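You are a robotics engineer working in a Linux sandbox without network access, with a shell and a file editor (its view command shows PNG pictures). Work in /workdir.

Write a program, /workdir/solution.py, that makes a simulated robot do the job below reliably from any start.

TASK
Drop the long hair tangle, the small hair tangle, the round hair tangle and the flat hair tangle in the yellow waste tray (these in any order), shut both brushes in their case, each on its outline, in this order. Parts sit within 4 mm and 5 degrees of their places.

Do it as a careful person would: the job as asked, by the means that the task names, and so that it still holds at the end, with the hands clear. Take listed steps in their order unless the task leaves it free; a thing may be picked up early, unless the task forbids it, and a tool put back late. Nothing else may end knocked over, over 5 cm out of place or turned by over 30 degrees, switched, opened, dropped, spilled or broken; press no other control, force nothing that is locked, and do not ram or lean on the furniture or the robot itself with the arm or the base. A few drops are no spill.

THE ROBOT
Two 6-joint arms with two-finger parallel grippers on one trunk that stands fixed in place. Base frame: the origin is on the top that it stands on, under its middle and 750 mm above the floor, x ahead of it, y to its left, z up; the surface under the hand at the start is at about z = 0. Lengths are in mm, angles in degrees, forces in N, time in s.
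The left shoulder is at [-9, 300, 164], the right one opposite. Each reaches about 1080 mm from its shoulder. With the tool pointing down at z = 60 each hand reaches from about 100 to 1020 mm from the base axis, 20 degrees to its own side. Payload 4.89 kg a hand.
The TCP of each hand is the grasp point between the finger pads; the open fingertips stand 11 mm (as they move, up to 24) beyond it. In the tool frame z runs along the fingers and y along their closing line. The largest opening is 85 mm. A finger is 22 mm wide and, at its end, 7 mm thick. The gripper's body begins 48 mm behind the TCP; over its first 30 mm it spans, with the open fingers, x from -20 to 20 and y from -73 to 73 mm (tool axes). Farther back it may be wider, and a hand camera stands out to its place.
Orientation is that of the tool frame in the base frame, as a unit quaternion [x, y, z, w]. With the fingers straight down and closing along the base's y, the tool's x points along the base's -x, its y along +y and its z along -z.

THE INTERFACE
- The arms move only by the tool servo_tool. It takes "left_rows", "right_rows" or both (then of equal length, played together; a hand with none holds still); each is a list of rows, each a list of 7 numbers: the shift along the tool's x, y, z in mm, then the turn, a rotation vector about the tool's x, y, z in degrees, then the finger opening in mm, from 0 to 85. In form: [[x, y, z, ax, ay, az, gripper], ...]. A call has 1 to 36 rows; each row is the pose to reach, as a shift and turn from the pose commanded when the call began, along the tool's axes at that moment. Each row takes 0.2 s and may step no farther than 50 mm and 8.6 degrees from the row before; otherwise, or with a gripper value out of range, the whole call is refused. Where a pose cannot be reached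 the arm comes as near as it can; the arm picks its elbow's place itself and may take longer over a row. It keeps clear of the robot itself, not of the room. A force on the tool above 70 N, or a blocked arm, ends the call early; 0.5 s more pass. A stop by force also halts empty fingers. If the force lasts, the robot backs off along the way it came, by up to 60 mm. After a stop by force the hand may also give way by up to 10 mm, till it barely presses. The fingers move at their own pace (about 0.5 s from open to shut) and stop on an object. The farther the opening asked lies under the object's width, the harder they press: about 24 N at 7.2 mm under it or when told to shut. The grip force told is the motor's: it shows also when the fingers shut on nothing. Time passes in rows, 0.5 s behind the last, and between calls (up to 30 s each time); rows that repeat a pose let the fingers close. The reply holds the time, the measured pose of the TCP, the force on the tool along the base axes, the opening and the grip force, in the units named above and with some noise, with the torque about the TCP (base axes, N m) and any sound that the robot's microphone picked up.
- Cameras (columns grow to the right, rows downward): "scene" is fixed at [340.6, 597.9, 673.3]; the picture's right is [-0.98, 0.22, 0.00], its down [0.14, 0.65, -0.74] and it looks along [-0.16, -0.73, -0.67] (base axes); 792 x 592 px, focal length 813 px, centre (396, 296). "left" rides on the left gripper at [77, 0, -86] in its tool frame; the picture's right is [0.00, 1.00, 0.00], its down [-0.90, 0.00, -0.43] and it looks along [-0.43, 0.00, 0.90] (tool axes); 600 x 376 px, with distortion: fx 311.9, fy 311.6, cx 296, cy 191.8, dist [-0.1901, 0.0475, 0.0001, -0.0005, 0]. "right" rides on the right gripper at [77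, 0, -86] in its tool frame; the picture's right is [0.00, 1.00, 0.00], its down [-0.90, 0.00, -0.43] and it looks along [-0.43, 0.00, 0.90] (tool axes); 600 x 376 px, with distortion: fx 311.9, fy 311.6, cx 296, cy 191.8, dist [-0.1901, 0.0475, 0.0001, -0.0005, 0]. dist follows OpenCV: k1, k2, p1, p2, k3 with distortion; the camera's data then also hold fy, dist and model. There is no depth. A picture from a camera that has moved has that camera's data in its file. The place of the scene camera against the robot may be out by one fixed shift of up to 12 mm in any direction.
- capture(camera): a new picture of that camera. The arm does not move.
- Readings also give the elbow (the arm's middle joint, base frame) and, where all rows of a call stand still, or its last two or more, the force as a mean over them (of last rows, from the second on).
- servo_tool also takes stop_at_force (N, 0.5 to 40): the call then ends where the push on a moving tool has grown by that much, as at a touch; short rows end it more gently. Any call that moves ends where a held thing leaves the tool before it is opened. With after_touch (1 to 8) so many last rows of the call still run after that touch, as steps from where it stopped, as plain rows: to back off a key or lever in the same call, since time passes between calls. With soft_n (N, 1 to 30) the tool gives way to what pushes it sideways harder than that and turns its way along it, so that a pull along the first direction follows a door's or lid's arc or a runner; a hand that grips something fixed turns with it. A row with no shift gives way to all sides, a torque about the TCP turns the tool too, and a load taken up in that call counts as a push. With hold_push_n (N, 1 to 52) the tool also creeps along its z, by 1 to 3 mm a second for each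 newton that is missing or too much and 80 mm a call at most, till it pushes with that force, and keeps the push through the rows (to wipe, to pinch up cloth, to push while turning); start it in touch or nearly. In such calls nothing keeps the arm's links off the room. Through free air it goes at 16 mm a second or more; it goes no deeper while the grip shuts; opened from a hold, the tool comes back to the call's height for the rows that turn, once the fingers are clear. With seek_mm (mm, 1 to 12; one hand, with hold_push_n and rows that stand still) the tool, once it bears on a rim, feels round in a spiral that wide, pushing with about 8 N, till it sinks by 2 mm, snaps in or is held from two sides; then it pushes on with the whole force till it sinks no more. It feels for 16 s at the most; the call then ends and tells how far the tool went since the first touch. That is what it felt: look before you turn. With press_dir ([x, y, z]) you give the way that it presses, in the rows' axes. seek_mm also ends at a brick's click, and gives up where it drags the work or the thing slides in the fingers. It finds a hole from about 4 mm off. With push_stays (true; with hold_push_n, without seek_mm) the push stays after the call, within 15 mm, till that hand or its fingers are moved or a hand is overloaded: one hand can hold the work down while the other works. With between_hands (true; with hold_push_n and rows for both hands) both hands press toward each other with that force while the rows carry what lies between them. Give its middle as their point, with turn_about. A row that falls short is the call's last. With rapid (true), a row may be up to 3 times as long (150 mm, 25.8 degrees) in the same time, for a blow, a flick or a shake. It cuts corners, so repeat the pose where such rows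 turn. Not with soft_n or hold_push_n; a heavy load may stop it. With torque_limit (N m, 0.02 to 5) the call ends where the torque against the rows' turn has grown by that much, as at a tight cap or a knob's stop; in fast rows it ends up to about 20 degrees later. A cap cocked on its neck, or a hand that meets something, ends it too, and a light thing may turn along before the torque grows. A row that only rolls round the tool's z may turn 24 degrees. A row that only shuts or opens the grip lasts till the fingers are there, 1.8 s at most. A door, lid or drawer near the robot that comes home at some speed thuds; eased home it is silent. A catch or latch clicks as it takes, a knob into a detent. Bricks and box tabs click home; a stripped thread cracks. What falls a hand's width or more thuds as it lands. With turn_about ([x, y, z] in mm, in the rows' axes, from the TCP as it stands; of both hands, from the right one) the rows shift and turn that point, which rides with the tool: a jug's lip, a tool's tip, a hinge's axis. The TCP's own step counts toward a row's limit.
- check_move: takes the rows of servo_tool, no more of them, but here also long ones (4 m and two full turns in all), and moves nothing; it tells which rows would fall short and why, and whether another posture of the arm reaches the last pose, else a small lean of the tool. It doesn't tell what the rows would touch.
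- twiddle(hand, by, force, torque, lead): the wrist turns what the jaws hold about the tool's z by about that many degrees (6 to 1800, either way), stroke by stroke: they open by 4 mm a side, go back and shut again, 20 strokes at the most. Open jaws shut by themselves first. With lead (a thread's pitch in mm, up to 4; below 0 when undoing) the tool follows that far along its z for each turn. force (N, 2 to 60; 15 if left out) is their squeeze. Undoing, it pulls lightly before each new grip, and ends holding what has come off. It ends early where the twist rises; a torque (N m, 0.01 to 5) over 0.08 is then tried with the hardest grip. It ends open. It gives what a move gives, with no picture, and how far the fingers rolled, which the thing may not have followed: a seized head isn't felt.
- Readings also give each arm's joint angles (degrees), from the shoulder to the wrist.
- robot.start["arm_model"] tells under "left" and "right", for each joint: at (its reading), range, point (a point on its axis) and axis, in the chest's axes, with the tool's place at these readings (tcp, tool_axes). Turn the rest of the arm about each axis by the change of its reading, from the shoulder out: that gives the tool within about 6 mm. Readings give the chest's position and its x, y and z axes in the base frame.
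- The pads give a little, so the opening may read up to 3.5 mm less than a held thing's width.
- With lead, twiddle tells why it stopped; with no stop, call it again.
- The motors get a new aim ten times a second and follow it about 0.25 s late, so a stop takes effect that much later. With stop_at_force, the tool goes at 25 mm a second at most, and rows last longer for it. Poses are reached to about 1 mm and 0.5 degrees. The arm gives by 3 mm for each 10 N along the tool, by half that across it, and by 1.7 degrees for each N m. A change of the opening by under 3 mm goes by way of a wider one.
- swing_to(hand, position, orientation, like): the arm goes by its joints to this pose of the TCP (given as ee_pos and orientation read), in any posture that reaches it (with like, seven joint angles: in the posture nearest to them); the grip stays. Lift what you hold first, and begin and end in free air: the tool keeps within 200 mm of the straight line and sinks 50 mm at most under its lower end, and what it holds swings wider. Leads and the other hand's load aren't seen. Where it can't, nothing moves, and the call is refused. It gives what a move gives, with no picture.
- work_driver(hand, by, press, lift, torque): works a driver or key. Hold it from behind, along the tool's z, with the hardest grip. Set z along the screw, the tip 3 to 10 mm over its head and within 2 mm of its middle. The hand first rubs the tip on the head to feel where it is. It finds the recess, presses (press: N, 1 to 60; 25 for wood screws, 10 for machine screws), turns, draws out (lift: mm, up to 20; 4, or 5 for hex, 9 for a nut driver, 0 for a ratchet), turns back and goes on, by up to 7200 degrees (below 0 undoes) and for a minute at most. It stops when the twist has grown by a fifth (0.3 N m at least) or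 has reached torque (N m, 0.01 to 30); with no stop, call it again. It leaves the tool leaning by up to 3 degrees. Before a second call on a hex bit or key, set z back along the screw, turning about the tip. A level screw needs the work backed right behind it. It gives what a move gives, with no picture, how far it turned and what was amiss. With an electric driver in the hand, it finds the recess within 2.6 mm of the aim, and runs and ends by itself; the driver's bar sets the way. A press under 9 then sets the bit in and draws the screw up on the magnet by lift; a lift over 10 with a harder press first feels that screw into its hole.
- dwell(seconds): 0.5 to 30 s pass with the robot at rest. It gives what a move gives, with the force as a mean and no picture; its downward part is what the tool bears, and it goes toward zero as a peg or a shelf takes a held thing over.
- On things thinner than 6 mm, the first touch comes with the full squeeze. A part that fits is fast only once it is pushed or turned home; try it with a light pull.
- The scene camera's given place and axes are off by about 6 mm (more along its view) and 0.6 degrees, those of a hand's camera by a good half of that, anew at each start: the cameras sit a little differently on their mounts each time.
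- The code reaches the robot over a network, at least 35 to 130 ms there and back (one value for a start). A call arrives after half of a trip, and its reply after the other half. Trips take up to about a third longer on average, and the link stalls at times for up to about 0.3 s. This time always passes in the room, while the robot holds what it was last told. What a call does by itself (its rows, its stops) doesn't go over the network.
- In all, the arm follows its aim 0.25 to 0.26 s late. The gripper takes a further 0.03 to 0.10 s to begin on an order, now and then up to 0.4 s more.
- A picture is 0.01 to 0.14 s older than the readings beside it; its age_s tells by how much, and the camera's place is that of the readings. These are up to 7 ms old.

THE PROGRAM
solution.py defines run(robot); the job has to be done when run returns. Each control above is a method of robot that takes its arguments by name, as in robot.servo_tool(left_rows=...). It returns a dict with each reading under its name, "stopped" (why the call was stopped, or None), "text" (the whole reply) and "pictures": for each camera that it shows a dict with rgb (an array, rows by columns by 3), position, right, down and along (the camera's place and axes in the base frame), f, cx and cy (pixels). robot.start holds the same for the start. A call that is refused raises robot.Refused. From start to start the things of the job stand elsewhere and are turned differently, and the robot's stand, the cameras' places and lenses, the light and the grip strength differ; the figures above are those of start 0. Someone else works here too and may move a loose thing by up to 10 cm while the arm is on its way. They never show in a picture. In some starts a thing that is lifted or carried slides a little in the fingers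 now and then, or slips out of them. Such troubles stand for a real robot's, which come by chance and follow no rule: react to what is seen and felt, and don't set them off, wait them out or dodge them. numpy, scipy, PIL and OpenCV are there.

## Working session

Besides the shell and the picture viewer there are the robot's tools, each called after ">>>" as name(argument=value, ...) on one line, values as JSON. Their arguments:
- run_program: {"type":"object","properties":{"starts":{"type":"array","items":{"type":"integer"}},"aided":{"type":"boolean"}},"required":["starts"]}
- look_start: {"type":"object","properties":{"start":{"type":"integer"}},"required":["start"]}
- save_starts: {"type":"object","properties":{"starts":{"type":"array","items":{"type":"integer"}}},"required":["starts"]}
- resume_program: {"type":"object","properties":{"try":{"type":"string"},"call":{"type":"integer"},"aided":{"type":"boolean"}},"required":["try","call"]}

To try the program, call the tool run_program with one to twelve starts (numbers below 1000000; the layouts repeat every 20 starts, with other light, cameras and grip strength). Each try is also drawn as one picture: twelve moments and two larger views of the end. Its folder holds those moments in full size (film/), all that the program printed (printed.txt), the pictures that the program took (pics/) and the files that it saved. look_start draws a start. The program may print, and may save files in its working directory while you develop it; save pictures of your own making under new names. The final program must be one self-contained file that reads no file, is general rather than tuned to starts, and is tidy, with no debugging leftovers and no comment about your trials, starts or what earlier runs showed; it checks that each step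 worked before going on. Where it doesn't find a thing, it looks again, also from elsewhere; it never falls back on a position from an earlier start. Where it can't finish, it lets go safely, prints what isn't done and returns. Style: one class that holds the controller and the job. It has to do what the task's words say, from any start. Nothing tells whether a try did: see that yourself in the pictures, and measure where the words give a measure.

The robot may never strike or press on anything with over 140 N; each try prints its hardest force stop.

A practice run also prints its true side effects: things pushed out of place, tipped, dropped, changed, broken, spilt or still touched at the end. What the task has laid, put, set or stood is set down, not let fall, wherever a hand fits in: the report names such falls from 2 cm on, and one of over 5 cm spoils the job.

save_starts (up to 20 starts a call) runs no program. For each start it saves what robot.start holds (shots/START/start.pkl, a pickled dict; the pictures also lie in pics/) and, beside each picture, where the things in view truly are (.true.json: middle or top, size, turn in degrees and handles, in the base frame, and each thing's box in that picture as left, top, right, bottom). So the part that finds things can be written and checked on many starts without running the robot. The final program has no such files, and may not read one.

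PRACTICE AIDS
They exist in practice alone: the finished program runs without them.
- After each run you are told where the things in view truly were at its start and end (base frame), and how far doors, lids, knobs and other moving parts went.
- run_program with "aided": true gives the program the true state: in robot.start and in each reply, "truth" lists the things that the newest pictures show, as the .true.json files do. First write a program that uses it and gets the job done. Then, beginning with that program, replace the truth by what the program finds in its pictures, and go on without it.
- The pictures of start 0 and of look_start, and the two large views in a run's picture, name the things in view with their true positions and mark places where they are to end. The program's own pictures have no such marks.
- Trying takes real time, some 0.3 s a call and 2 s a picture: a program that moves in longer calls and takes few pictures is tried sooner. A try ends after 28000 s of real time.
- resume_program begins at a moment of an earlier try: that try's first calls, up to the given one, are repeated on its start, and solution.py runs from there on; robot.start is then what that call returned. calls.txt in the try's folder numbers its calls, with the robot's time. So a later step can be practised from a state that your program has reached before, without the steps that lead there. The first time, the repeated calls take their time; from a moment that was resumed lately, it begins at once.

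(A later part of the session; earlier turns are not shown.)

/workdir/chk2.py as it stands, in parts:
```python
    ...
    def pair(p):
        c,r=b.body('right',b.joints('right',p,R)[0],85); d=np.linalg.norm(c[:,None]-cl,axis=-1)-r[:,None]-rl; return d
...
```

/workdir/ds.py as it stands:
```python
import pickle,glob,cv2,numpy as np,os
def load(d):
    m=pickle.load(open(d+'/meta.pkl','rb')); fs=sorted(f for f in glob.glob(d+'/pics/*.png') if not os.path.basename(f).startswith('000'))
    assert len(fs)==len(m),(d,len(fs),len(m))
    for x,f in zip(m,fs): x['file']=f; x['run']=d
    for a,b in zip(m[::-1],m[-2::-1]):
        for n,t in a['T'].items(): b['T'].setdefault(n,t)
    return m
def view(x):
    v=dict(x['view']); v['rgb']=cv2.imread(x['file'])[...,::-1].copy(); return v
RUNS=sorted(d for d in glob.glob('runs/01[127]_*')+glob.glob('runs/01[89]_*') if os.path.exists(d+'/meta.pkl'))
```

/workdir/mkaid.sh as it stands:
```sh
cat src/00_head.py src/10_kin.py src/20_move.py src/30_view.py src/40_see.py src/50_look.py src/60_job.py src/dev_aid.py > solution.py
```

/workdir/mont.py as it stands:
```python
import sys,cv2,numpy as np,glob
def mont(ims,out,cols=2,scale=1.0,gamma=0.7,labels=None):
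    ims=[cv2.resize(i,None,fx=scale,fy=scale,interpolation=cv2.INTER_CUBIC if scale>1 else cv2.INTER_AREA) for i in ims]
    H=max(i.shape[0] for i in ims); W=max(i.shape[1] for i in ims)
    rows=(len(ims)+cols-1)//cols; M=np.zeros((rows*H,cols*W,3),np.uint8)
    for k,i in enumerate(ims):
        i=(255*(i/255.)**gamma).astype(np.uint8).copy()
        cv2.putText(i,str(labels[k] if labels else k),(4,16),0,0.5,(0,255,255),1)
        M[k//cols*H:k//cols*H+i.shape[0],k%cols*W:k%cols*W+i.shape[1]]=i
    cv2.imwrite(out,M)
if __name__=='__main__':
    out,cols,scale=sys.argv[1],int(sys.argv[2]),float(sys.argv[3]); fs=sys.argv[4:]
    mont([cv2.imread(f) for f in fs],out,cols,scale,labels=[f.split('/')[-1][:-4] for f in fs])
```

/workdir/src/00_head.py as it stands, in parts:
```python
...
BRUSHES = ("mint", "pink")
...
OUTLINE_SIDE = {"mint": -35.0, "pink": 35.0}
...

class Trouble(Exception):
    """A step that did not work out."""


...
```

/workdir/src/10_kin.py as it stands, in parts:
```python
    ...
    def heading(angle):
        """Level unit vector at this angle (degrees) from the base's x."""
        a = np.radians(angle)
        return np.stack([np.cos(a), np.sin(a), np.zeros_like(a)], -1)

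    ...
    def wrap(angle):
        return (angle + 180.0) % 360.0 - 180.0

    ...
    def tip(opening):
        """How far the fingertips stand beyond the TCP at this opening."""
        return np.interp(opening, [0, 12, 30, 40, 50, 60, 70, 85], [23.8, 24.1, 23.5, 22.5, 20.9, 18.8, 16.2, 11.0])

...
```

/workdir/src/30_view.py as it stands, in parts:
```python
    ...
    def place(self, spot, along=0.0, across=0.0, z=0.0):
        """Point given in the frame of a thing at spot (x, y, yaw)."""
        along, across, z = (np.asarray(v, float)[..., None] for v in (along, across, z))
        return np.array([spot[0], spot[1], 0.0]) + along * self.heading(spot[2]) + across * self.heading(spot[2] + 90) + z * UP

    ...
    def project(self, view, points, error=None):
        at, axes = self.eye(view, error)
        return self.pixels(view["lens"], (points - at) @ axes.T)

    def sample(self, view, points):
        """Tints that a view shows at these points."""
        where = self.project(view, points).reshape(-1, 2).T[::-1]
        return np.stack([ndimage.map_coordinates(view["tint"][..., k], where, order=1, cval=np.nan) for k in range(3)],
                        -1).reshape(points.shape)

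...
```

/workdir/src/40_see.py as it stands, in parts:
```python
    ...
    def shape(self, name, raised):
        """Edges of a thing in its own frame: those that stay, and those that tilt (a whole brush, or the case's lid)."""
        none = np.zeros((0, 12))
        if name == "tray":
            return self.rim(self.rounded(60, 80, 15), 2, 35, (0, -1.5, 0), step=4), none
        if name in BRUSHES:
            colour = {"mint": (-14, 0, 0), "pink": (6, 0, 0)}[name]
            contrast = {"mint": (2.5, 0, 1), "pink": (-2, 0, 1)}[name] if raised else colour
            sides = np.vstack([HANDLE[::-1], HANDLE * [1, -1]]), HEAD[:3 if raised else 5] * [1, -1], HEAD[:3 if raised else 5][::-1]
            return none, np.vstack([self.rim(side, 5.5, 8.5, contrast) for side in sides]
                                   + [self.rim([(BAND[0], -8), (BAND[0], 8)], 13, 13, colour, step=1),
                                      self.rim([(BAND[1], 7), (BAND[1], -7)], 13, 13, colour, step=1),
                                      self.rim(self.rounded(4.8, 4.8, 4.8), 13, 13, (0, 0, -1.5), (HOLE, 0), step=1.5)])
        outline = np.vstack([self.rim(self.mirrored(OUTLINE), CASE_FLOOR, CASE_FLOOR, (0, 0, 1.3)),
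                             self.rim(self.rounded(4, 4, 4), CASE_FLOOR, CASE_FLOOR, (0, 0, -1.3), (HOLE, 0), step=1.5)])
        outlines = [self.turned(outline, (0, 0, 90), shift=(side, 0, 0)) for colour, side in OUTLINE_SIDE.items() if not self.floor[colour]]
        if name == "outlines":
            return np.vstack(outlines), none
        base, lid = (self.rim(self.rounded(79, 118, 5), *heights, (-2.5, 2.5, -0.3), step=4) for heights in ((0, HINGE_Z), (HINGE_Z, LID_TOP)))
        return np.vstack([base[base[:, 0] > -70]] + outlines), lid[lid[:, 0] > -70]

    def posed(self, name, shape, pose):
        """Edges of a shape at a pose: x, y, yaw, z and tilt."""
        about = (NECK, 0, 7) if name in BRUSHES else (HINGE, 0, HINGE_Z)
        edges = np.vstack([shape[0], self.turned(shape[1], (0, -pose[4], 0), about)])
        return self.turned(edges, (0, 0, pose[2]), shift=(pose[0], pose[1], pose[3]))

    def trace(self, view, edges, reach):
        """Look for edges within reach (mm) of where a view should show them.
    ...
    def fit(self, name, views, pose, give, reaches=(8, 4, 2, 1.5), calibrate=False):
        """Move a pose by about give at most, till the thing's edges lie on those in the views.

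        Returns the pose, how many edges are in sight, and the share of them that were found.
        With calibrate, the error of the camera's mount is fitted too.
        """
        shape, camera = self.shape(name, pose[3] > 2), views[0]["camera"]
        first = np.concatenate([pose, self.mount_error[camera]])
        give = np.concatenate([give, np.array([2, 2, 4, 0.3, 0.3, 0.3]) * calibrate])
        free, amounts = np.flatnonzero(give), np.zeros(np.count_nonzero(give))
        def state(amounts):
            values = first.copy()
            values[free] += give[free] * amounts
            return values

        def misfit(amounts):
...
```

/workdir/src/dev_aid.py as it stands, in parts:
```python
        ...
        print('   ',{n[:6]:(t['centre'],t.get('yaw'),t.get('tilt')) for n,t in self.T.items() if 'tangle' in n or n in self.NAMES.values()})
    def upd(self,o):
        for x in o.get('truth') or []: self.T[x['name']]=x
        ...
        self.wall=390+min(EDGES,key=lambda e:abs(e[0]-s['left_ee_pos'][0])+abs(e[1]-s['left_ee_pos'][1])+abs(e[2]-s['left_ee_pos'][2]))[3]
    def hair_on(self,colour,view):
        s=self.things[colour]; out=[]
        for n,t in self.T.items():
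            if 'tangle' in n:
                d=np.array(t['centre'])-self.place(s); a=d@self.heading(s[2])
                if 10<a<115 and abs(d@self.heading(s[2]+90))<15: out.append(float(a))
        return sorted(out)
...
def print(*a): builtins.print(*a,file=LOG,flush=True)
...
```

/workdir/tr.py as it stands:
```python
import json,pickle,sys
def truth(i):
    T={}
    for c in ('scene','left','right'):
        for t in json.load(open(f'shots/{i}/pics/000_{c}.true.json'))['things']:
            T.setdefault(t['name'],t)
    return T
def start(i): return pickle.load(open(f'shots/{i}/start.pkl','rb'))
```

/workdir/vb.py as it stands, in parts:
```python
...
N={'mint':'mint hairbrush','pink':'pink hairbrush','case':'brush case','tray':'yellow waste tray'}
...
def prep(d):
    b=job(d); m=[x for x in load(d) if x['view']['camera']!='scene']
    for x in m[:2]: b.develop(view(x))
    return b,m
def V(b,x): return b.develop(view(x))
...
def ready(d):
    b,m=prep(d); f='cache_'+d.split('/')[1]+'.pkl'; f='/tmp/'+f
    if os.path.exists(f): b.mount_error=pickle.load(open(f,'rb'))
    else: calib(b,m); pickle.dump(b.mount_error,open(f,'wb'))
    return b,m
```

View /workdir/v/a.png

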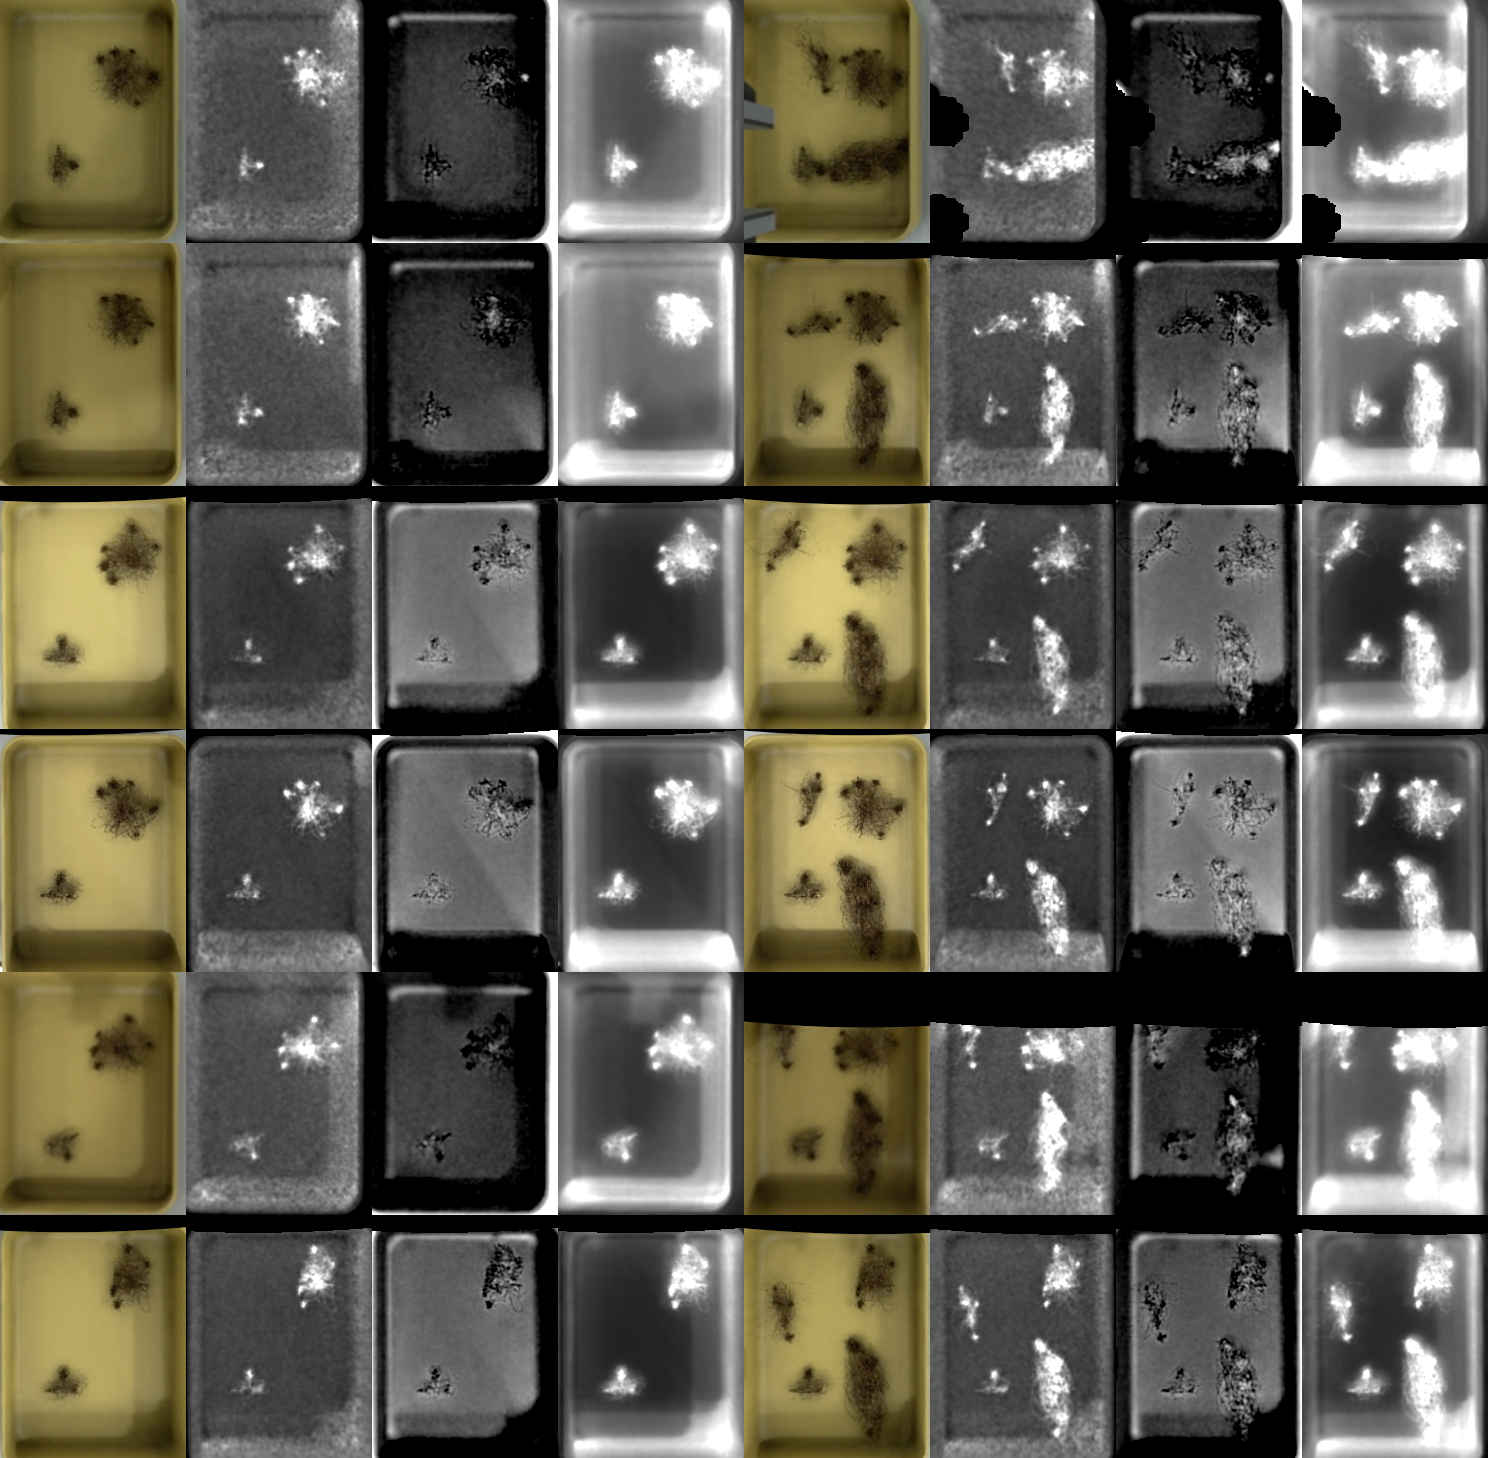

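View /workdir/v/b.png

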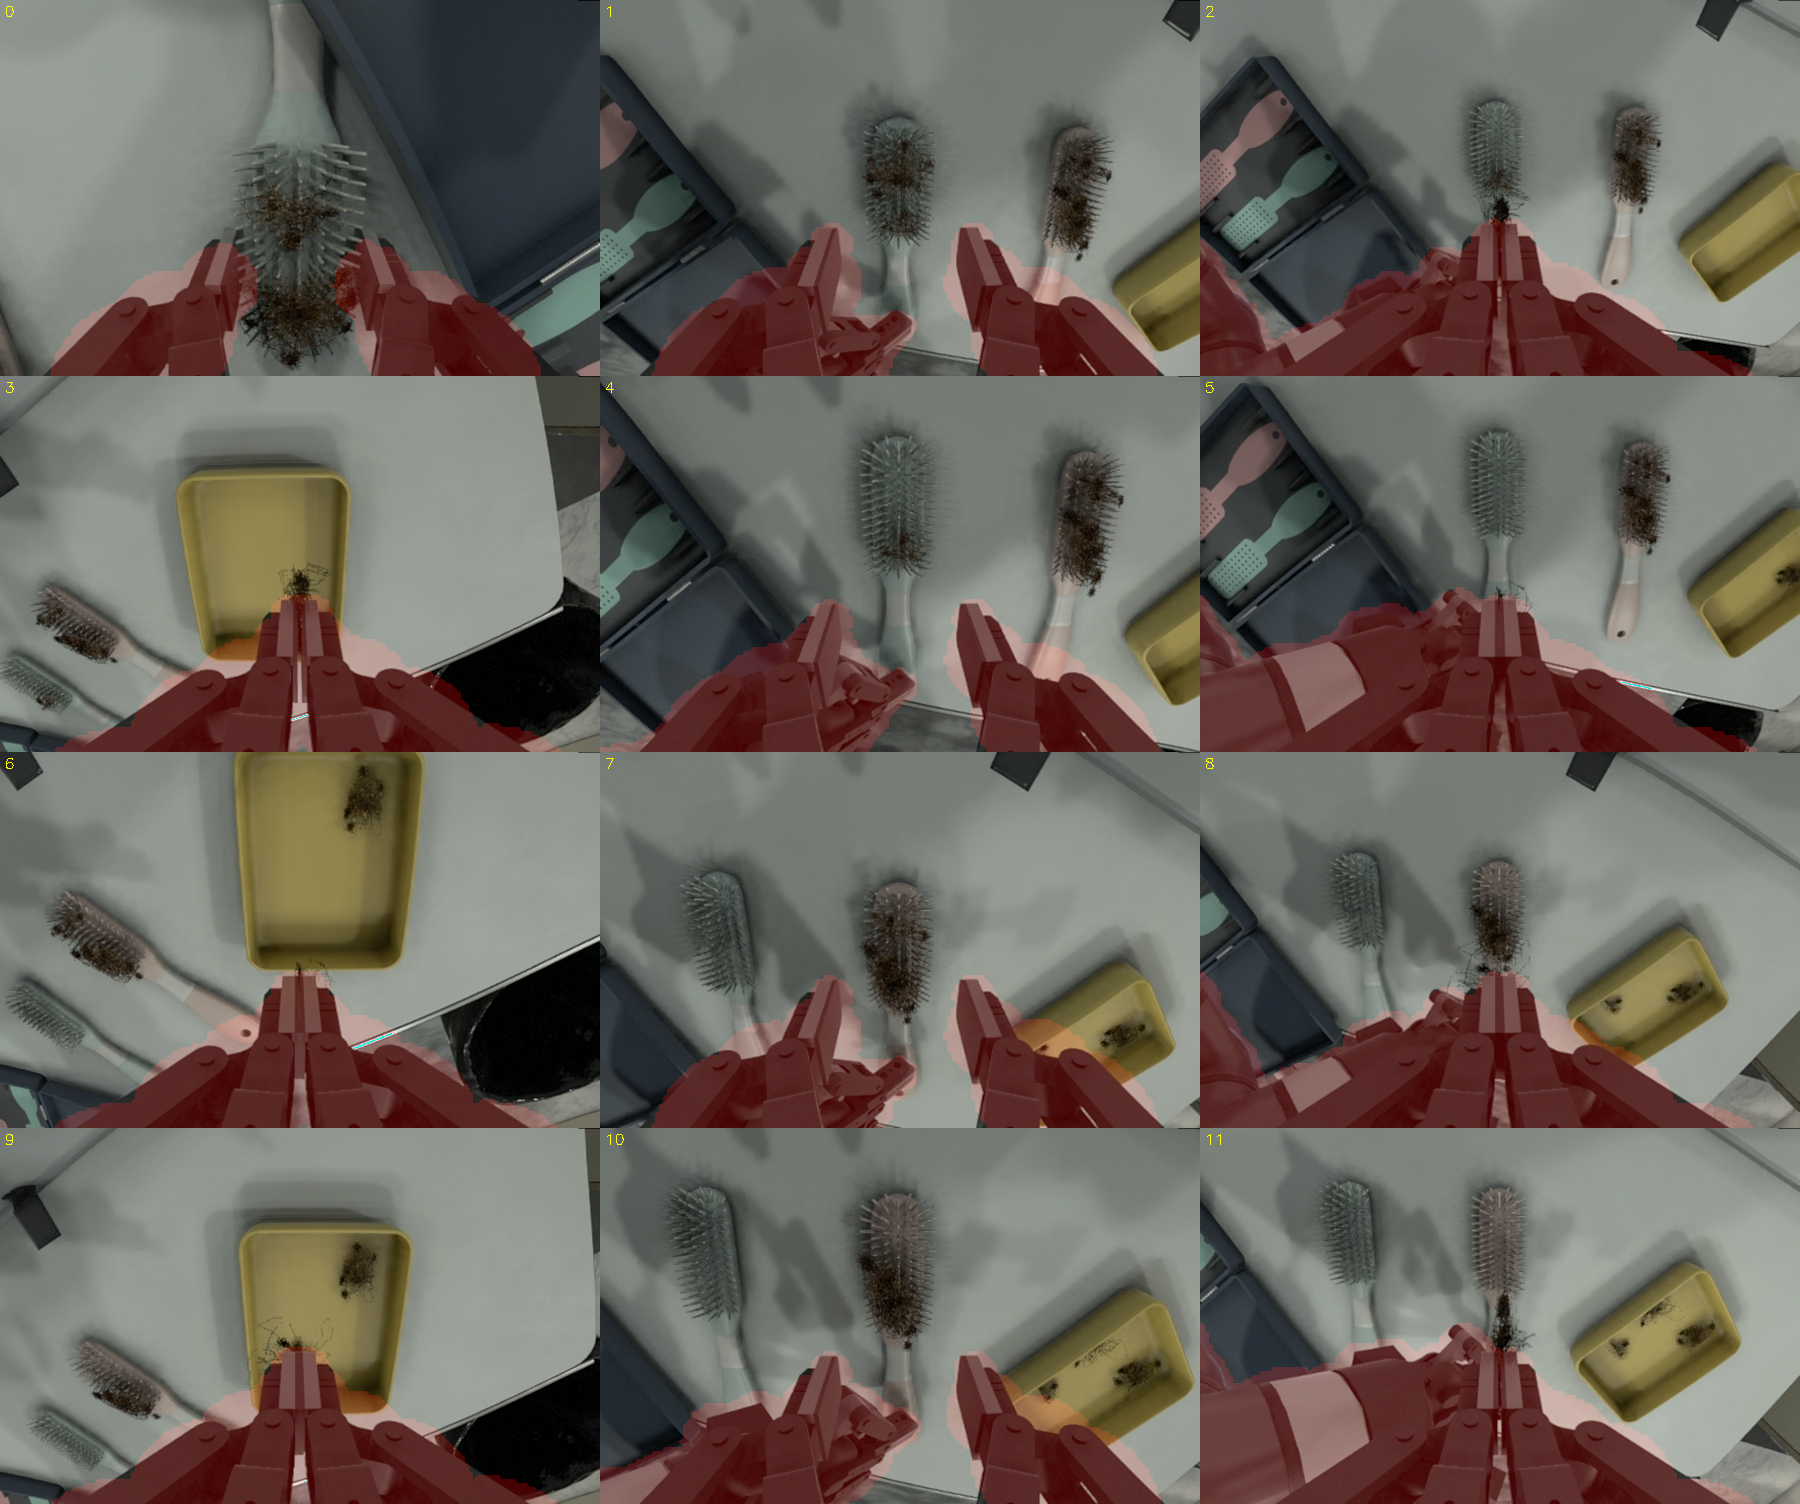

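```bash
cd /workdir && python3 - <<'E'
s=open('/workdir/src/00_head.py').read()
s=s.replace('''

class Trouble''','''
# Tints (log red/green, log blue/green, log brightness against the counter): their middle and their spread.
TINTS = {"mint": ((-0.075, -0.01, -0.3), (0.04, 0.07, 0.9)), "pink": ((0.17, -0.04, -0.3), (0.08, 0.08, 0.9)),
         "mint outline": ((-0.25, -0.06, -0.3), (0.11, 0.12, 0.9)), "pink outline": ((0.36, 0.03, -0.3), (0.13, 0.1, 0.9)),
         "navy": ((-0.1, 0.2, -1.2), (0.1, 0.12, 1.2)), "yellow": ((0.22, -0.75, -0.6), (0.2, 0.35, 1.3)),
         "dark": ((0.1, -0.1, -1.4), (0.6, 0.6, 1.0))}


class Trouble''')
open('/workdir/src/00_head.py','w').write(s)
s=open('src/40_see.py').read()
s=s.replace('''            values[free] += give[free] * amounts
            return values''','''            values[free] += give[free] * amounts
            values[:2] = self.place(first, *(values - first)[:2])[:2]
            return values''')
s=s.replace('"""Move a pose by about give at most, till','"""Move a pose by about give at most (along, across, yaw, z, tilt), till')
s+='''    def top_view(self, views, spot, length, width, z, cell):
        """Tints on a level grid of these half sizes round a spot, as the mean of the views; and the grid's points."""
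        points = self.place(spot, *np.meshgrid(np.arange(-length, length + 0.1, cell), np.arange(-width, width + 0.1, cell)), z)
        tints = np.array([self.sample(view, points) for view in views])
        count = (~np.isnan(tints)).sum(0)
        return np.where(count > 0, np.nansum(tints, 0) / np.maximum(count, 1), np.nan).astype(np.float32), points

    def patches(self, name):
        """Rough look of a thing from above: tint, weight, middle and half sizes of patches, each painted over the earlier ones."""
        if name == "tray":
            return [("yellow", -1, 0, 0, 85, 105), ("yellow", 0, 0, 0, 68, 88), ("yellow", 1, 0, 0, 56, 76)]
        if name in BRUSHES:
            return [(name, -0.6, -68, 0, 68, 38), (name, 0, -58, 0, 60, 23), (name, 1, -70, 0, 36, 13), (name, -1.5, -15, 0, 10, 9),
                    (name, 1, 12, 0, 9, 10), ("dark", 0.3, 66, 0, 38, 14)]
        patches = [("navy", 0.1, -164, 0, 72, 110)] if self.lid > 150 else []
        for colour, side in OUTLINE_SIDE.items():
            tint = colour if self.stowed(colour) else colour + " outline"
            patches += [(tint, -0.4, side, 0, 36, 135), (tint, 0, side, 0, 23, 118), (tint, 1, side, -66, 12, 34), (tint, 1, side, 60, 14, 46)]
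        return patches

    def search(self, name, views, region):
        """The likeliest spots for a thing in a region (x, y, half length, half width), by its colours."""
        tint, points = self.top_view(views, (*region[:2], 0), *region[2:], {"tray": 22, "case": 6}.get(name, 14), 4)
        patches, half = self.patches(name), 260 if name == "case" else 140
        kinds = sorted({patch[0] for patch in patches})
        likeness = [np.nan_to_num(1 / (1 + (((tint - TINTS[kind][0]) / TINTS[kind][1]) ** 2).sum(-1) ** 2)) for kind in kinds]
        x, y = np.meshgrid(*[np.arange(-half, half + 1, 4)] * 2)
        yaws, scores = np.arange(-180, 0 if name == "tray" else 180, 4), []
        for cos, sin, _ in self.heading(yaws):
            kernels = np.zeros((len(kinds), *x.shape))
            for kind, weight, along, across, length, width in patches:
                kernels[kinds.index(kind)][(abs(x * cos + y * sin - along) <= length) & (abs(y * cos - x * sin - across) <= width)] = weight
            kernels /= kernels[kernels > 0].sum()
            scores.append(sum(cv2.filter2D(*pair[:1], -1, pair[1], borderType=cv2.BORDER_CONSTANT) for pair in zip(likeness, kernels)))
        scores = np.array(scores, np.float32)
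        peaks = np.argwhere((scores == ndimage.maximum_filter(scores, 9, mode="wrap")) & (scores > max(0.15, 0.7 * scores.max())))
        peaks = sorted(map(tuple, peaks), key=lambda peak: -scores[peak])[:4]
        self.dev_scores=[scores[p] for p in peaks]
        return [(*points[row, column, :2], yaws[k]) for k, row, column in peaks]

    def counter_edge(self, views):
        """How far ahead the dark top that the robot stands on meets the light counter."""
        tint, points = self.top_view(views, (250, -300, 0), 200, 500, 0, 4)
        light = np.nan_to_num(np.clip(tint[..., 2], -0.7, -0.3), nan=-0.5).mean(0)
        return points[0, np.convolve(np.diff(light), np.bartlett(15), "same").argmax(), 0]

    @staticmethod
    def blobs(mask, points, least):
        """Middles of the parts of a mask that have at least so many cells."""
        labels, count = ndimage.label(mask)
        return [points[labels == k].mean(0) for k in range(1, count + 1) if (labels == k).sum() >= least]

    def hair_on(self, colour, view):
        """Where along a brush the tangles sit, from its neck to its tip."""
        spot = self.things[colour]
        tint, points = self.top_view([view], (*self.place(spot, 64)[:2], spot[2]), 56, 20, spot[3] + 31, 1)
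        if np.isnan(tint[8:-8, 10:-10]).mean() > 0.02:
            raise Trouble(f"the head of the {colour} brush is hidden")
        brown = cv2.GaussianBlur(np.nan_to_num(-tint[..., 1]), (0, 0), 2)
        self.dev_brown=brown
        return sorted(float((point - self.place(spot)) @ self.heading(spot[2])) for point in self.blobs(brown > 0.24, points, 30))

    def hair_in_tray(self, view, point):
        """Area (square mm) that hair covers round a point on the tray's floor."""
        tint = self.top_view([view], (*point[:2], self.things["tray"][2]), 36, 40, 8, 1)[0]
        red, dark = (cv2.morphologyEx(cv2.GaussianBlur(np.nan_to_num(part), (0, 0), 1), cv2.MORPH_TOPHAT, np.ones((35, 35), np.uint8))
                     for part in (tint[..., 0], -tint[..., 2]))
        return ((red > 0.05) & (dark > 0.35))[16:-16, 18:-18].sum()

'''
s=s.replace("if not self.floor[colour]]","if not self.stowed(colour)]")
open('src/40_see.py','w').write(s)
s=open('src/dev_aid.py').read()
s=s.replace("def hair_on(","def true_hair(").replace("    def upd(self,o):","    def stowed(self,c): return self.floor[c]>0\n    def upd(self,o):")
open('src/dev_aid.py','w').write(s)
E
sh mkaid.sh; cat > t6.py <<'E'
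from vb import *
import time
ED=[205,230,200,250,205,245,240,235,255,255,205,245,235,245,245,240,250,245,255,255]
for d in RUNS:
    b,m=prep(d); vs=[V(b,x) for x in m[:3]]; t=time.time(); s=d[-7:]+' edge %d'%(b.counter_edge(vs)-ED[int(d.split('start')[1])%20])
    for n in ('case','tray','mint','pink'):
        c=b.search(n,vs,(330,-280,330,720)); s+=' | '+n
        for sp,sc in zip(c,b.dev_scores):
            p,k,q=b.fit(n,vs,np.array([*sp,0,176*(n=='case')]),[10,10,5,0,0],(12,6,3)); e=p[:3]-spot(m[2],n); e[2]=(e[2]+90)%180-90 if n=='tray' else b.wrap(e[2])
            s+=' (%.2f q%.2f e%.0f/%.0f)'%(sc,q,np.hypot(*e[:2]),e[2])
    print(s,round(time.time()-t))
E
python3 t6.py
```

```text
_start0 edge -7 | case (0.97 q0.98 e1/1) | tray (0.91 q0.92 e4/-1) | mint (0.81 q0.81 e4/-1) (0.58 q0.42 e129/150) | pink (0.89 q0.96 e2/-1) (0.67 q0.48 e141/-178) 11
_start2 edge -14 | case (0.97 q0.95 e2/-0) | tray (0.89 q0.99 e2/2) (0.74 q0.27 e26/-89) | mint (0.78 q0.79 e0/-1) | pink (0.91 q0.95 e1/-1) (0.70 q0.42 e141/-180) 10
_start3 edge -12 | case (0.97 q0.88 e1/0) | tray (0.93 q0.99 e2/0) | mint (0.83 q0.93 e1/-0) (0.68 q0.45 e144/-177) | pink (0.92 q0.95 e1/-0) (0.78 q0.43 e143/-178) 10
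_start4 edge -19 | case (0.97 q0.94 e5/-1) | tray (0.92 q1.00 e2/-1) (0.74 q0.27 e5/-64) | mint (0.84 q0.74 e7/1) (0.68 q0.50 e144/-170) | pink (0.82 q0.99 e4/-0) 10
_start5 edge -7 | case (0.95 q0.89 e1/0) | tray (0.95 q1.00 e2/-0) (0.74 q0.27 e3/-65) | mint (0.74 q0.66 e6/4) (0.64 q0.40 e141/-169) (0.61 q0.37 e141/165) | pink (0.88 q0.98 e1/-0) (0.72 q0.39 e143/-176) 11
_start6 edge 1 | case (0.96 q0.85 e3/-0) | tray (0.91 q0.93 e6/1) | mint (0.83 q0.86 e3/-0) (0.71 q0.44 e139/-172) | pink (0.88 q1.00 e3/-0) (0.66 q0.42 e140/-177) 10
_start7 edge 6 | case (0.97 q0.86 e3/0) | tray (0.91 q0.58 e9/-0) | mint (0.81 q0.82 e5/0) (0.67 q0.41 e140/177) | pink (0.83 q0.86 e7/1) (0.70 q0.41 e138/-177) 9
_start8 edge -17 | case (0.98 q0.99 e2/0) | tray (0.92 q1.00 e4/-0) | mint (0.86 q0.78 e3/-0) (0.69 q0.48 e142/169) | pink (0.89 q0.99 e2/-0) (0.78 q0.45 e141/178) 9
start10 edge -15 | case (0.96 q0.90 e1/0) | tray (0.92 q0.87 e6/-1) | mint (0.82 q0.79 e5/-0) (0.70 q0.39 e139/179) | pink (0.89 q0.87 e4/0) (0.72 q0.43 e139/-174) 7
start11 edge -7 | case (0.95 q0.96 e3/0) | tray (0.94 q0.89 e10/-1) | mint (0.80 q0.61 e5/3) (0.58 q0.42 e144/-162) | pink (0.88 q0.96 e9/-1) (0.68 q0.42 e149/176) 8
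start13 edge -11 | case (0.97 q0.85 e4/-0) | tray (0.93 q0.98 e1/0) (0.74 q0.27 e2/-63) | mint (0.63 q0.72 e2/-0) (0.53 q0.42 e144/143) (0.49 q0.46 e147/-158) | pink (0.88 q0.99 e3/0) (0.69 q0.43 e144/-177) 10
start15 edge 1 | case (0.97 q0.65 e4/-0) | tray (0.90 q0.79 e8/1) (0.71 q0.24 e9/63) (0.70 q0.25 e9/-68) | mint (0.80 q0.86 e3/-1) (0.56 q0.38 e139/174) | pink (0.88 q0.90 e3/1) (0.75 q0.38 e138/-172) 9
start17 edge -7 | case (0.94 q0.69 e1/-1) | tray (0.94 q0.97 e4/1) | mint (0.81 q0.68 e1/-1) | pink (0.86 q0.99 e1/-1) (0.68 q0.42 e143/177) 9
start24 edge -11 | case (0.97 q0.89 e4/0) | tray (0.90 q0.89 e8/1) (0.74 q0.31 e12/-61) | mint (0.86 q0.62 e7/-2) (0.71 q0.47 e144/-173) | pink (0.82 q0.99 e6/0) (0.58 q0.43 e136/-178) 10
start27 edge -1 | case (0.96 q0.72 e1/0) | tray (0.92 q0.99 e2/0) | mint (0.83 q0.78 e3/-2) (0.68 q0.39 e143/-179) | pink (0.90 q0.85 e2/-0) (0.72 q0.43 e144/-174) 9
_start9 edge -17 | case (0.94 q0.68 e2/0) | tray (0.92 q0.93 e5/-0) (0.75 q0.25 e10/-60) | mint (0.84 q0.76 e2/-0) | pink (0.89 q0.96 e2/-1) (0.78 q0.49 e141/178) 8
```

```bash
cd /workdir && cat > t7.py <<'E'
from vb import *
E={};rng=np.random.default_rng(0); H=[];CL=[];TR=[];W=[]
for d in RUNS:
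    b,m=ready(d); nb=0
    vs=[V(b,x) for x in m[:3]]; e=b.counter_edge(vs); t,P=b.top_view(vs,(e+390,-350,0),40,350,0,1); pr=np.nanmedian(t[...,2],0); pr=pr-cv2.GaussianBlur(pr[None],(0,0),6)[0]; W.append(P[0,np.nanargmin(pr),0]-e)
    for i,x in enumerate(m):
        tag=x['tag']; w=tag.split(); b.T=x['T']
        for c in S.BRUSHES: b.floor[c]=4.*(17<x['T'][N[c]]['centre'][2]<22); b.things[c]=np.array([*spot(x,c),b.floor[c],0])
        b.things['tray']=spot(x,'tray'); b.lid=x['T']['brush case lid']['now']
        if tag in('inspect mint','inspect pink') and not b.floor[w[1]]:
            v=V(b,x); h=b.hair_on(w[1],v); th=b.true_hair(w[1],v)
            if len(h)!=len(th): print('hair',d,i,h,th)
            else: H+=[(round(t/10),a-t) for a,t in zip(h,th)]
            if not th: CL.append(b.dev_brown.max())
        if tag=='binned':
            v=V(b,x); pts=[(22, 34), (-22, -34), (-22, 34), (22, -34)]
            TR.append([b.hair_in_tray(v,b.place(b.things['tray'],*pts[k])) for k in (nb%4,(nb+1)%4)]+[nb]); nb+=1
        if w[-1] in('case','tray') or tag in('tab','shut'):
            n='tray' if w[-1]=='tray' else 'case'; v=V(b,x); p0=np.array([*spot(x,n),0,b.lid*(n=='case')])
            if n=='case' and 'brush case lid' not in x['fresh']: continue
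            p,k,q=b.fit(n,[v],p0+rng.normal(0,1,5)*[2,2,1,0,1.*(0<b.lid<170 and n=='case')],[8,8,5,0,3*(0<b.lid<170 and n=='case')]); e=p-p0
            key=tag+(' lid%d'%(round(b.lid/88)) +' in%d'%sum(b.floor[c]>0 for c in S.BRUSHES) if n=='case' else '')
            E.setdefault(key,[]).append([e[:2]@b.heading(p[2])[:2],e[:2]@b.heading(p[2]+90)[:2],e[2],e[4],k,q])
for k,e in sorted(E.items()):
    e=np.array(e); print(k.ljust(24),len(e),'mean',e.mean(0),'sd',e.std(0)[:4],'max',abs(e).max(0)[:4],'min',e.min(0)[4:])
H=np.array(H)
for k in np.unique(H[:,0]): print(k,H[H[:,0]==k,1].mean(),H[H[:,0]==k,1].std())
print('clean',np.sort(CL)[-6:]); TR=np.array(TR)
for k in range(4): print(k,np.sort(TR[TR[:,2]==k,0]),np.sort(TR[TR[:,2]==k,1]))
print(np.array(W))
E
python3 t7.py 2>&1 | grep -v Warn
```

```text
hair runs/011_start0 9 [80.43124999999985] [40.37072238015577, 80.30566604657325]
hair runs/011_start0 15 [] [40.283566637408114]
Traceback (most recent call last):
  File "/workdir/t7.py", line 11, in <module>
    v=V(b,x); h=b.hair_on(w[1],v); th=b.true_hair(w[1],v)
                ~~~~~~~~~^^^^^^^^
  File "/workdir/solution.py", line 672, in hair_on
    raise Trouble(f"the head of the {colour} brush is hidden")
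solution.Trouble: the head of the mint brush is hidden
```

```bash
cd /workdir && cat > t8.py <<'E'
from vb import *
R={}
for d in RUNS:
    b,m=ready(d)
    for i,x in enumerate(m):
        tag=x['tag']; w=tag.split(); b.T=x['T']
        if tag in('inspect mint','inspect pink') and x['T'][N[w[1]]]['centre'][2]<16.5:
            c=w[1]; sp=b.things[c]=spot(x,c); v=V(b,x); th=b.true_hair(c,v)
            t,P=b.top_view([v],(*b.place(sp,64)[:2],sp[2]),56,20,31,1); a=np.arange(8,121)
            nan=np.isnan(t[8:-8,10:-10,0]); 
            if nan.mean()>0: print(d[-7:],i,'nan',round(nan.mean(),3),a[10:-10][nan.any(0)].min(),end='; ')
            for nm,f in (('v',-t[...,1]),):
                br=cv2.GaussianBlur(np.nan_to_num(f),(0,0),2.5)
                free=np.ones(len(a),bool)
                for h in th: R.setdefault((c,round(h/10)),[]).append(br[:,abs(a-h)<10].max()); free&=abs(a-h)>38
                if free.any(): R.setdefault((c,'clean'),[]).append(br[:,free].max())
print()
for k,v in R.items(): print(k,len(v),np.sort(v)[:4],np.sort(v)[-4:])
E
python3 t8.py 2>&1 | grep -v Warn
```

```text
_start2 9 nan 0.022 109; _start4 9 nan 0.018 109; _start4 12 nan 0.032 108; _start4 15 nan 0.022 109; _start4 18 nan 0.032 108; _start5 9 nan 0.009 110; _start6 9 nan 0.032 108; _start6 46 nan 0.043 107; _start8 9 nan 0.032 108; _start8 15 nan 0.028 108; _start8 37 nan 0.011 110; _start8 54 nan 0.032 108; start10 9 nan 0.032 108; start10 16 nan 0.032 108; start10 31 nan 0.032 108; start10 40 nan 0.039 107; start11 37 nan 0.043 107; start13 41 nan 0.011 110; 
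('mint', 4) 41 [0.18 0.2  0.2  0.2 ] [0.27 0.27 0.28 0.28]
('mint', 8) 26 [0.39 0.4  0.4  0.41] [0.49 0.49 0.49 0.51]
('mint', 'clean') 71 [-0. -0. -0. -0.] [0.04 0.05 0.05 0.05]
('pink', 4) 29 [0.33 0.34 0.35 0.37] [0.48 0.49 0.49 0.5 ]
('pink', 9) 17 [0.23 0.23 0.24 0.25] [0.31 0.31 0.33 0.33]
('pink', 'clean') 49 [0.04 0.04 0.04 0.05] [0.07 0.07 0.08 0.09]
('pink', 5) 4 [0.39 0.42 0.44 0.52] [0.39 0.42 0.44 0.52]
```

```bash
cd /workdir && python3 - <<'E'
s=open('src/40_see.py').read()
s=s.replace("tint[8:-8, 10:-10]","tint[8:-8, 14:-20]").replace("(0, 0), 2)\n        self.dev_brown=brown\n","(0, 0), 2.5)\n        self.dev_brown=brown\n        hair = brown > np.maximum(0.135, 0.6 * ndimage.maximum_filter(brown, 31))\n").replace("self.blobs(brown > 0.24, points, 30)","self.blobs(hair, points, 25)")
open('src/40_see.py','w').write(s)
E
sh mkaid.sh; python3 t7.py 2>&1 | grep -v Warn
```

```text
hair runs/012_start3 24 [43.33434190620286, 78.51724137931026, 85.35714285714283] [44.8404092952908, 87.11147732521597]
hair runs/012_start7 24 [43.48124999999999, 78.11764705882354, 84.87272727272727] [45.0, 87.0]
confirm case lid2 in0    15 mean [ -0.33   0.96   0.02   0.   375.93   0.56] sd [0.83 0.81 0.36 0.  ] max [1.74 2.65 0.75 0.  ] min [348.     0.45]
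confirm case lid2 in1    14 mean [ -1.86  -1.31   0.63   0.   193.     0.32] sd [1.44 2.04 0.66 0.  ] max [6.09 4.65 1.96 0.  ] min [185.     0.29]
confirm case lid2 in2    12 mean [  2.17   1.81  -0.04   0.   104.75   0.63] sd [2.3  3.51 0.99 0.  ] max [6.65 6.99 2.98 0.  ] min [83.   0.4]
confirm tray             60 mean [ -0.1    0.38  -0.     0.   108.57   0.66] sd [1.63 2.23 0.83 0.  ] max [3.55 4.85 2.48 0.  ] min [79.    0.45]
inspect case lid0 in2    14 mean [  1.11  -0.66   0.16   0.   222.29   0.4 ] sd [2.54 1.23 0.93 0.  ] max [8.14 3.15 2.31 0.  ] min [122.     0.32]
inspect case lid1 in2    8 mean [ -1.45   0.68  -0.19  -0.67 195.38   0.82] sd [0.8  1.55 0.51 0.49] max [2.31 3.21 0.98 1.29] min [155.     0.62]
inspect case lid2 in2    14 mean [ -0.44   0.9   -0.24   0.   168.36   0.73] sd [3.5  2.27 0.64 0.  ] max [8.31 4.94 1.25 0.  ] min [84.   0.5]
inspect tray             15 mean [  0.27   0.28  -0.02   0.   124.67   0.56] sd [1.26 2.16 0.56 0.  ] max [2.33 4.39 1.21 0.  ] min [114.     0.48]
shut lid0 in2            14 mean [ -1.33  -0.95  -0.02   0.   210.43   0.46] sd [1.18 2.29 0.41 0.  ] max [3.66 3.98 0.97 0.  ] min [163.     0.37]
shut lid1 in2            8 mean [ -4.84  -3.58  -1.08  -1.12 133.62   0.79] sd [1.12 2.33 0.88 0.63] max [6.51 7.57 2.64 2.15] min [117.     0.64]
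tab lid1 in2             8 mean [ -1.26   0.8   -0.19  -0.38 251.75   0.64] sd [3.38 1.82 0.42 1.69] max [7.13 4.2  0.72 4.01] min [234.     0.31]
tab lid2 in2             8 mean [  1.81   2.18   0.54   0.   104.62   0.62] sd [1.93 4.41 1.01 0.  ] max [ 5.86 11.28  2.71  0.  ] min [82.    0.38]
4.0 1.0236883489651194 1.0148953290385645
5.0 1.13508675293067 0.9388385559466512
8.0 -1.31818651347429 0.8868521867115032
9.0 -0.6822366358037765 0.8384689834866395
clean [0.07 0.07 0.07 0.07 0.07 0.09]
0 [517 539 557 559 564 614 671 671 675 688 744 781 781 797 918] [0 0 0 0 0 0 0 0 0 0 0 0 0 0 0]
1 [106 131 135 136 138 153 159 164 167 172 172 176 200 204 287] [  0   0   0   0   0   0   0   0   0   0   0   0   0   0 898]
2 [107 120 137 164 176 177 184 185 218 221 243 243 244 252 275] [ 0  0  0  0  0  0  0  0  0  0  0  0  0  3 18]
3 [772 844 867 887 893 910 940 942 943 944 968 976 985 991 994] [522 552 563 613 629 631 640 668 690 704 729 761 793 800 855]
[404. 406. 404. 406. 404. 405. 405. 406. 408. 404. 404. 406. 405. 407. 406. 407.]
```

```bash
cd /workdir && cat >> vb.py <<'E'
def state(b,x):
    b.T=x['T']
    for c in S.BRUSHES: b.floor[c]=4.*(17<x['T'][N[c]]['centre'][2]<22); b.things[c]=np.array([*spot(x,c),b.floor[c],0])
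    b.lid=x['T']['brush case lid']['now']; b.things['tray']=np.array([*spot(x,'tray'),0,0]); b.things['case']=np.array([*spot(x,'case'),0,b.lid])
def draw(b,v,n,p,sc=1.5):
    im=cv2.resize((255*(v['rgb'][...,::-1]/220.).clip(0,1)**.55).astype(np.uint8),None,fx=sc,fy=sc,interpolation=cv2.INTER_CUBIC)
    e=b.posed(n,b.shape(n,p[3]>2),p); idx,cl,off,_=b.trace(v,e,4.)
    for uv,c,o in zip(b.project(v,e[idx,:3]),cl,off): cv2.circle(im,tuple(((uv+.5)*sc-.5).round().astype(int).tolist()),1,(0,255,0) if c>.3 and abs(o)<2 else (0,0,255),-1)
    return im
E
cat > t9.py <<'E'
from vb import *
b,m=ready(RUNS[9]); ims=[]
for i in (43,46,51,59,63,64,66,68,69,70,71):
    x=m[i-1]; state(b,x); n='tray' if 'tray' in x['tag'] else 'case'; ims.append(draw(b,V(b,x),n,b.things[n],1.1)) if i<67 else None
    if i>=67: x=m[i-1]; ims.append(draw(b,V(b,x),n,b.things[n],1.1))
print([x['tag'] for x in m[-9:]])
mont(ims,'v/a.png',3,1,1)
E
sed -i 's/x=m\[i-1\]; state/x=m[i-1-(i>67)]; state/; s/if i>=67: x=m\[i-1\]; ims/if i>=67: ims/' t9.py; python3 t9.py
```

```text
['inspect pink', 'inspect case', 'confirm case', 'tab', 'shut', 'inspect case', 'tab', 'shut', 'inspect case']
```

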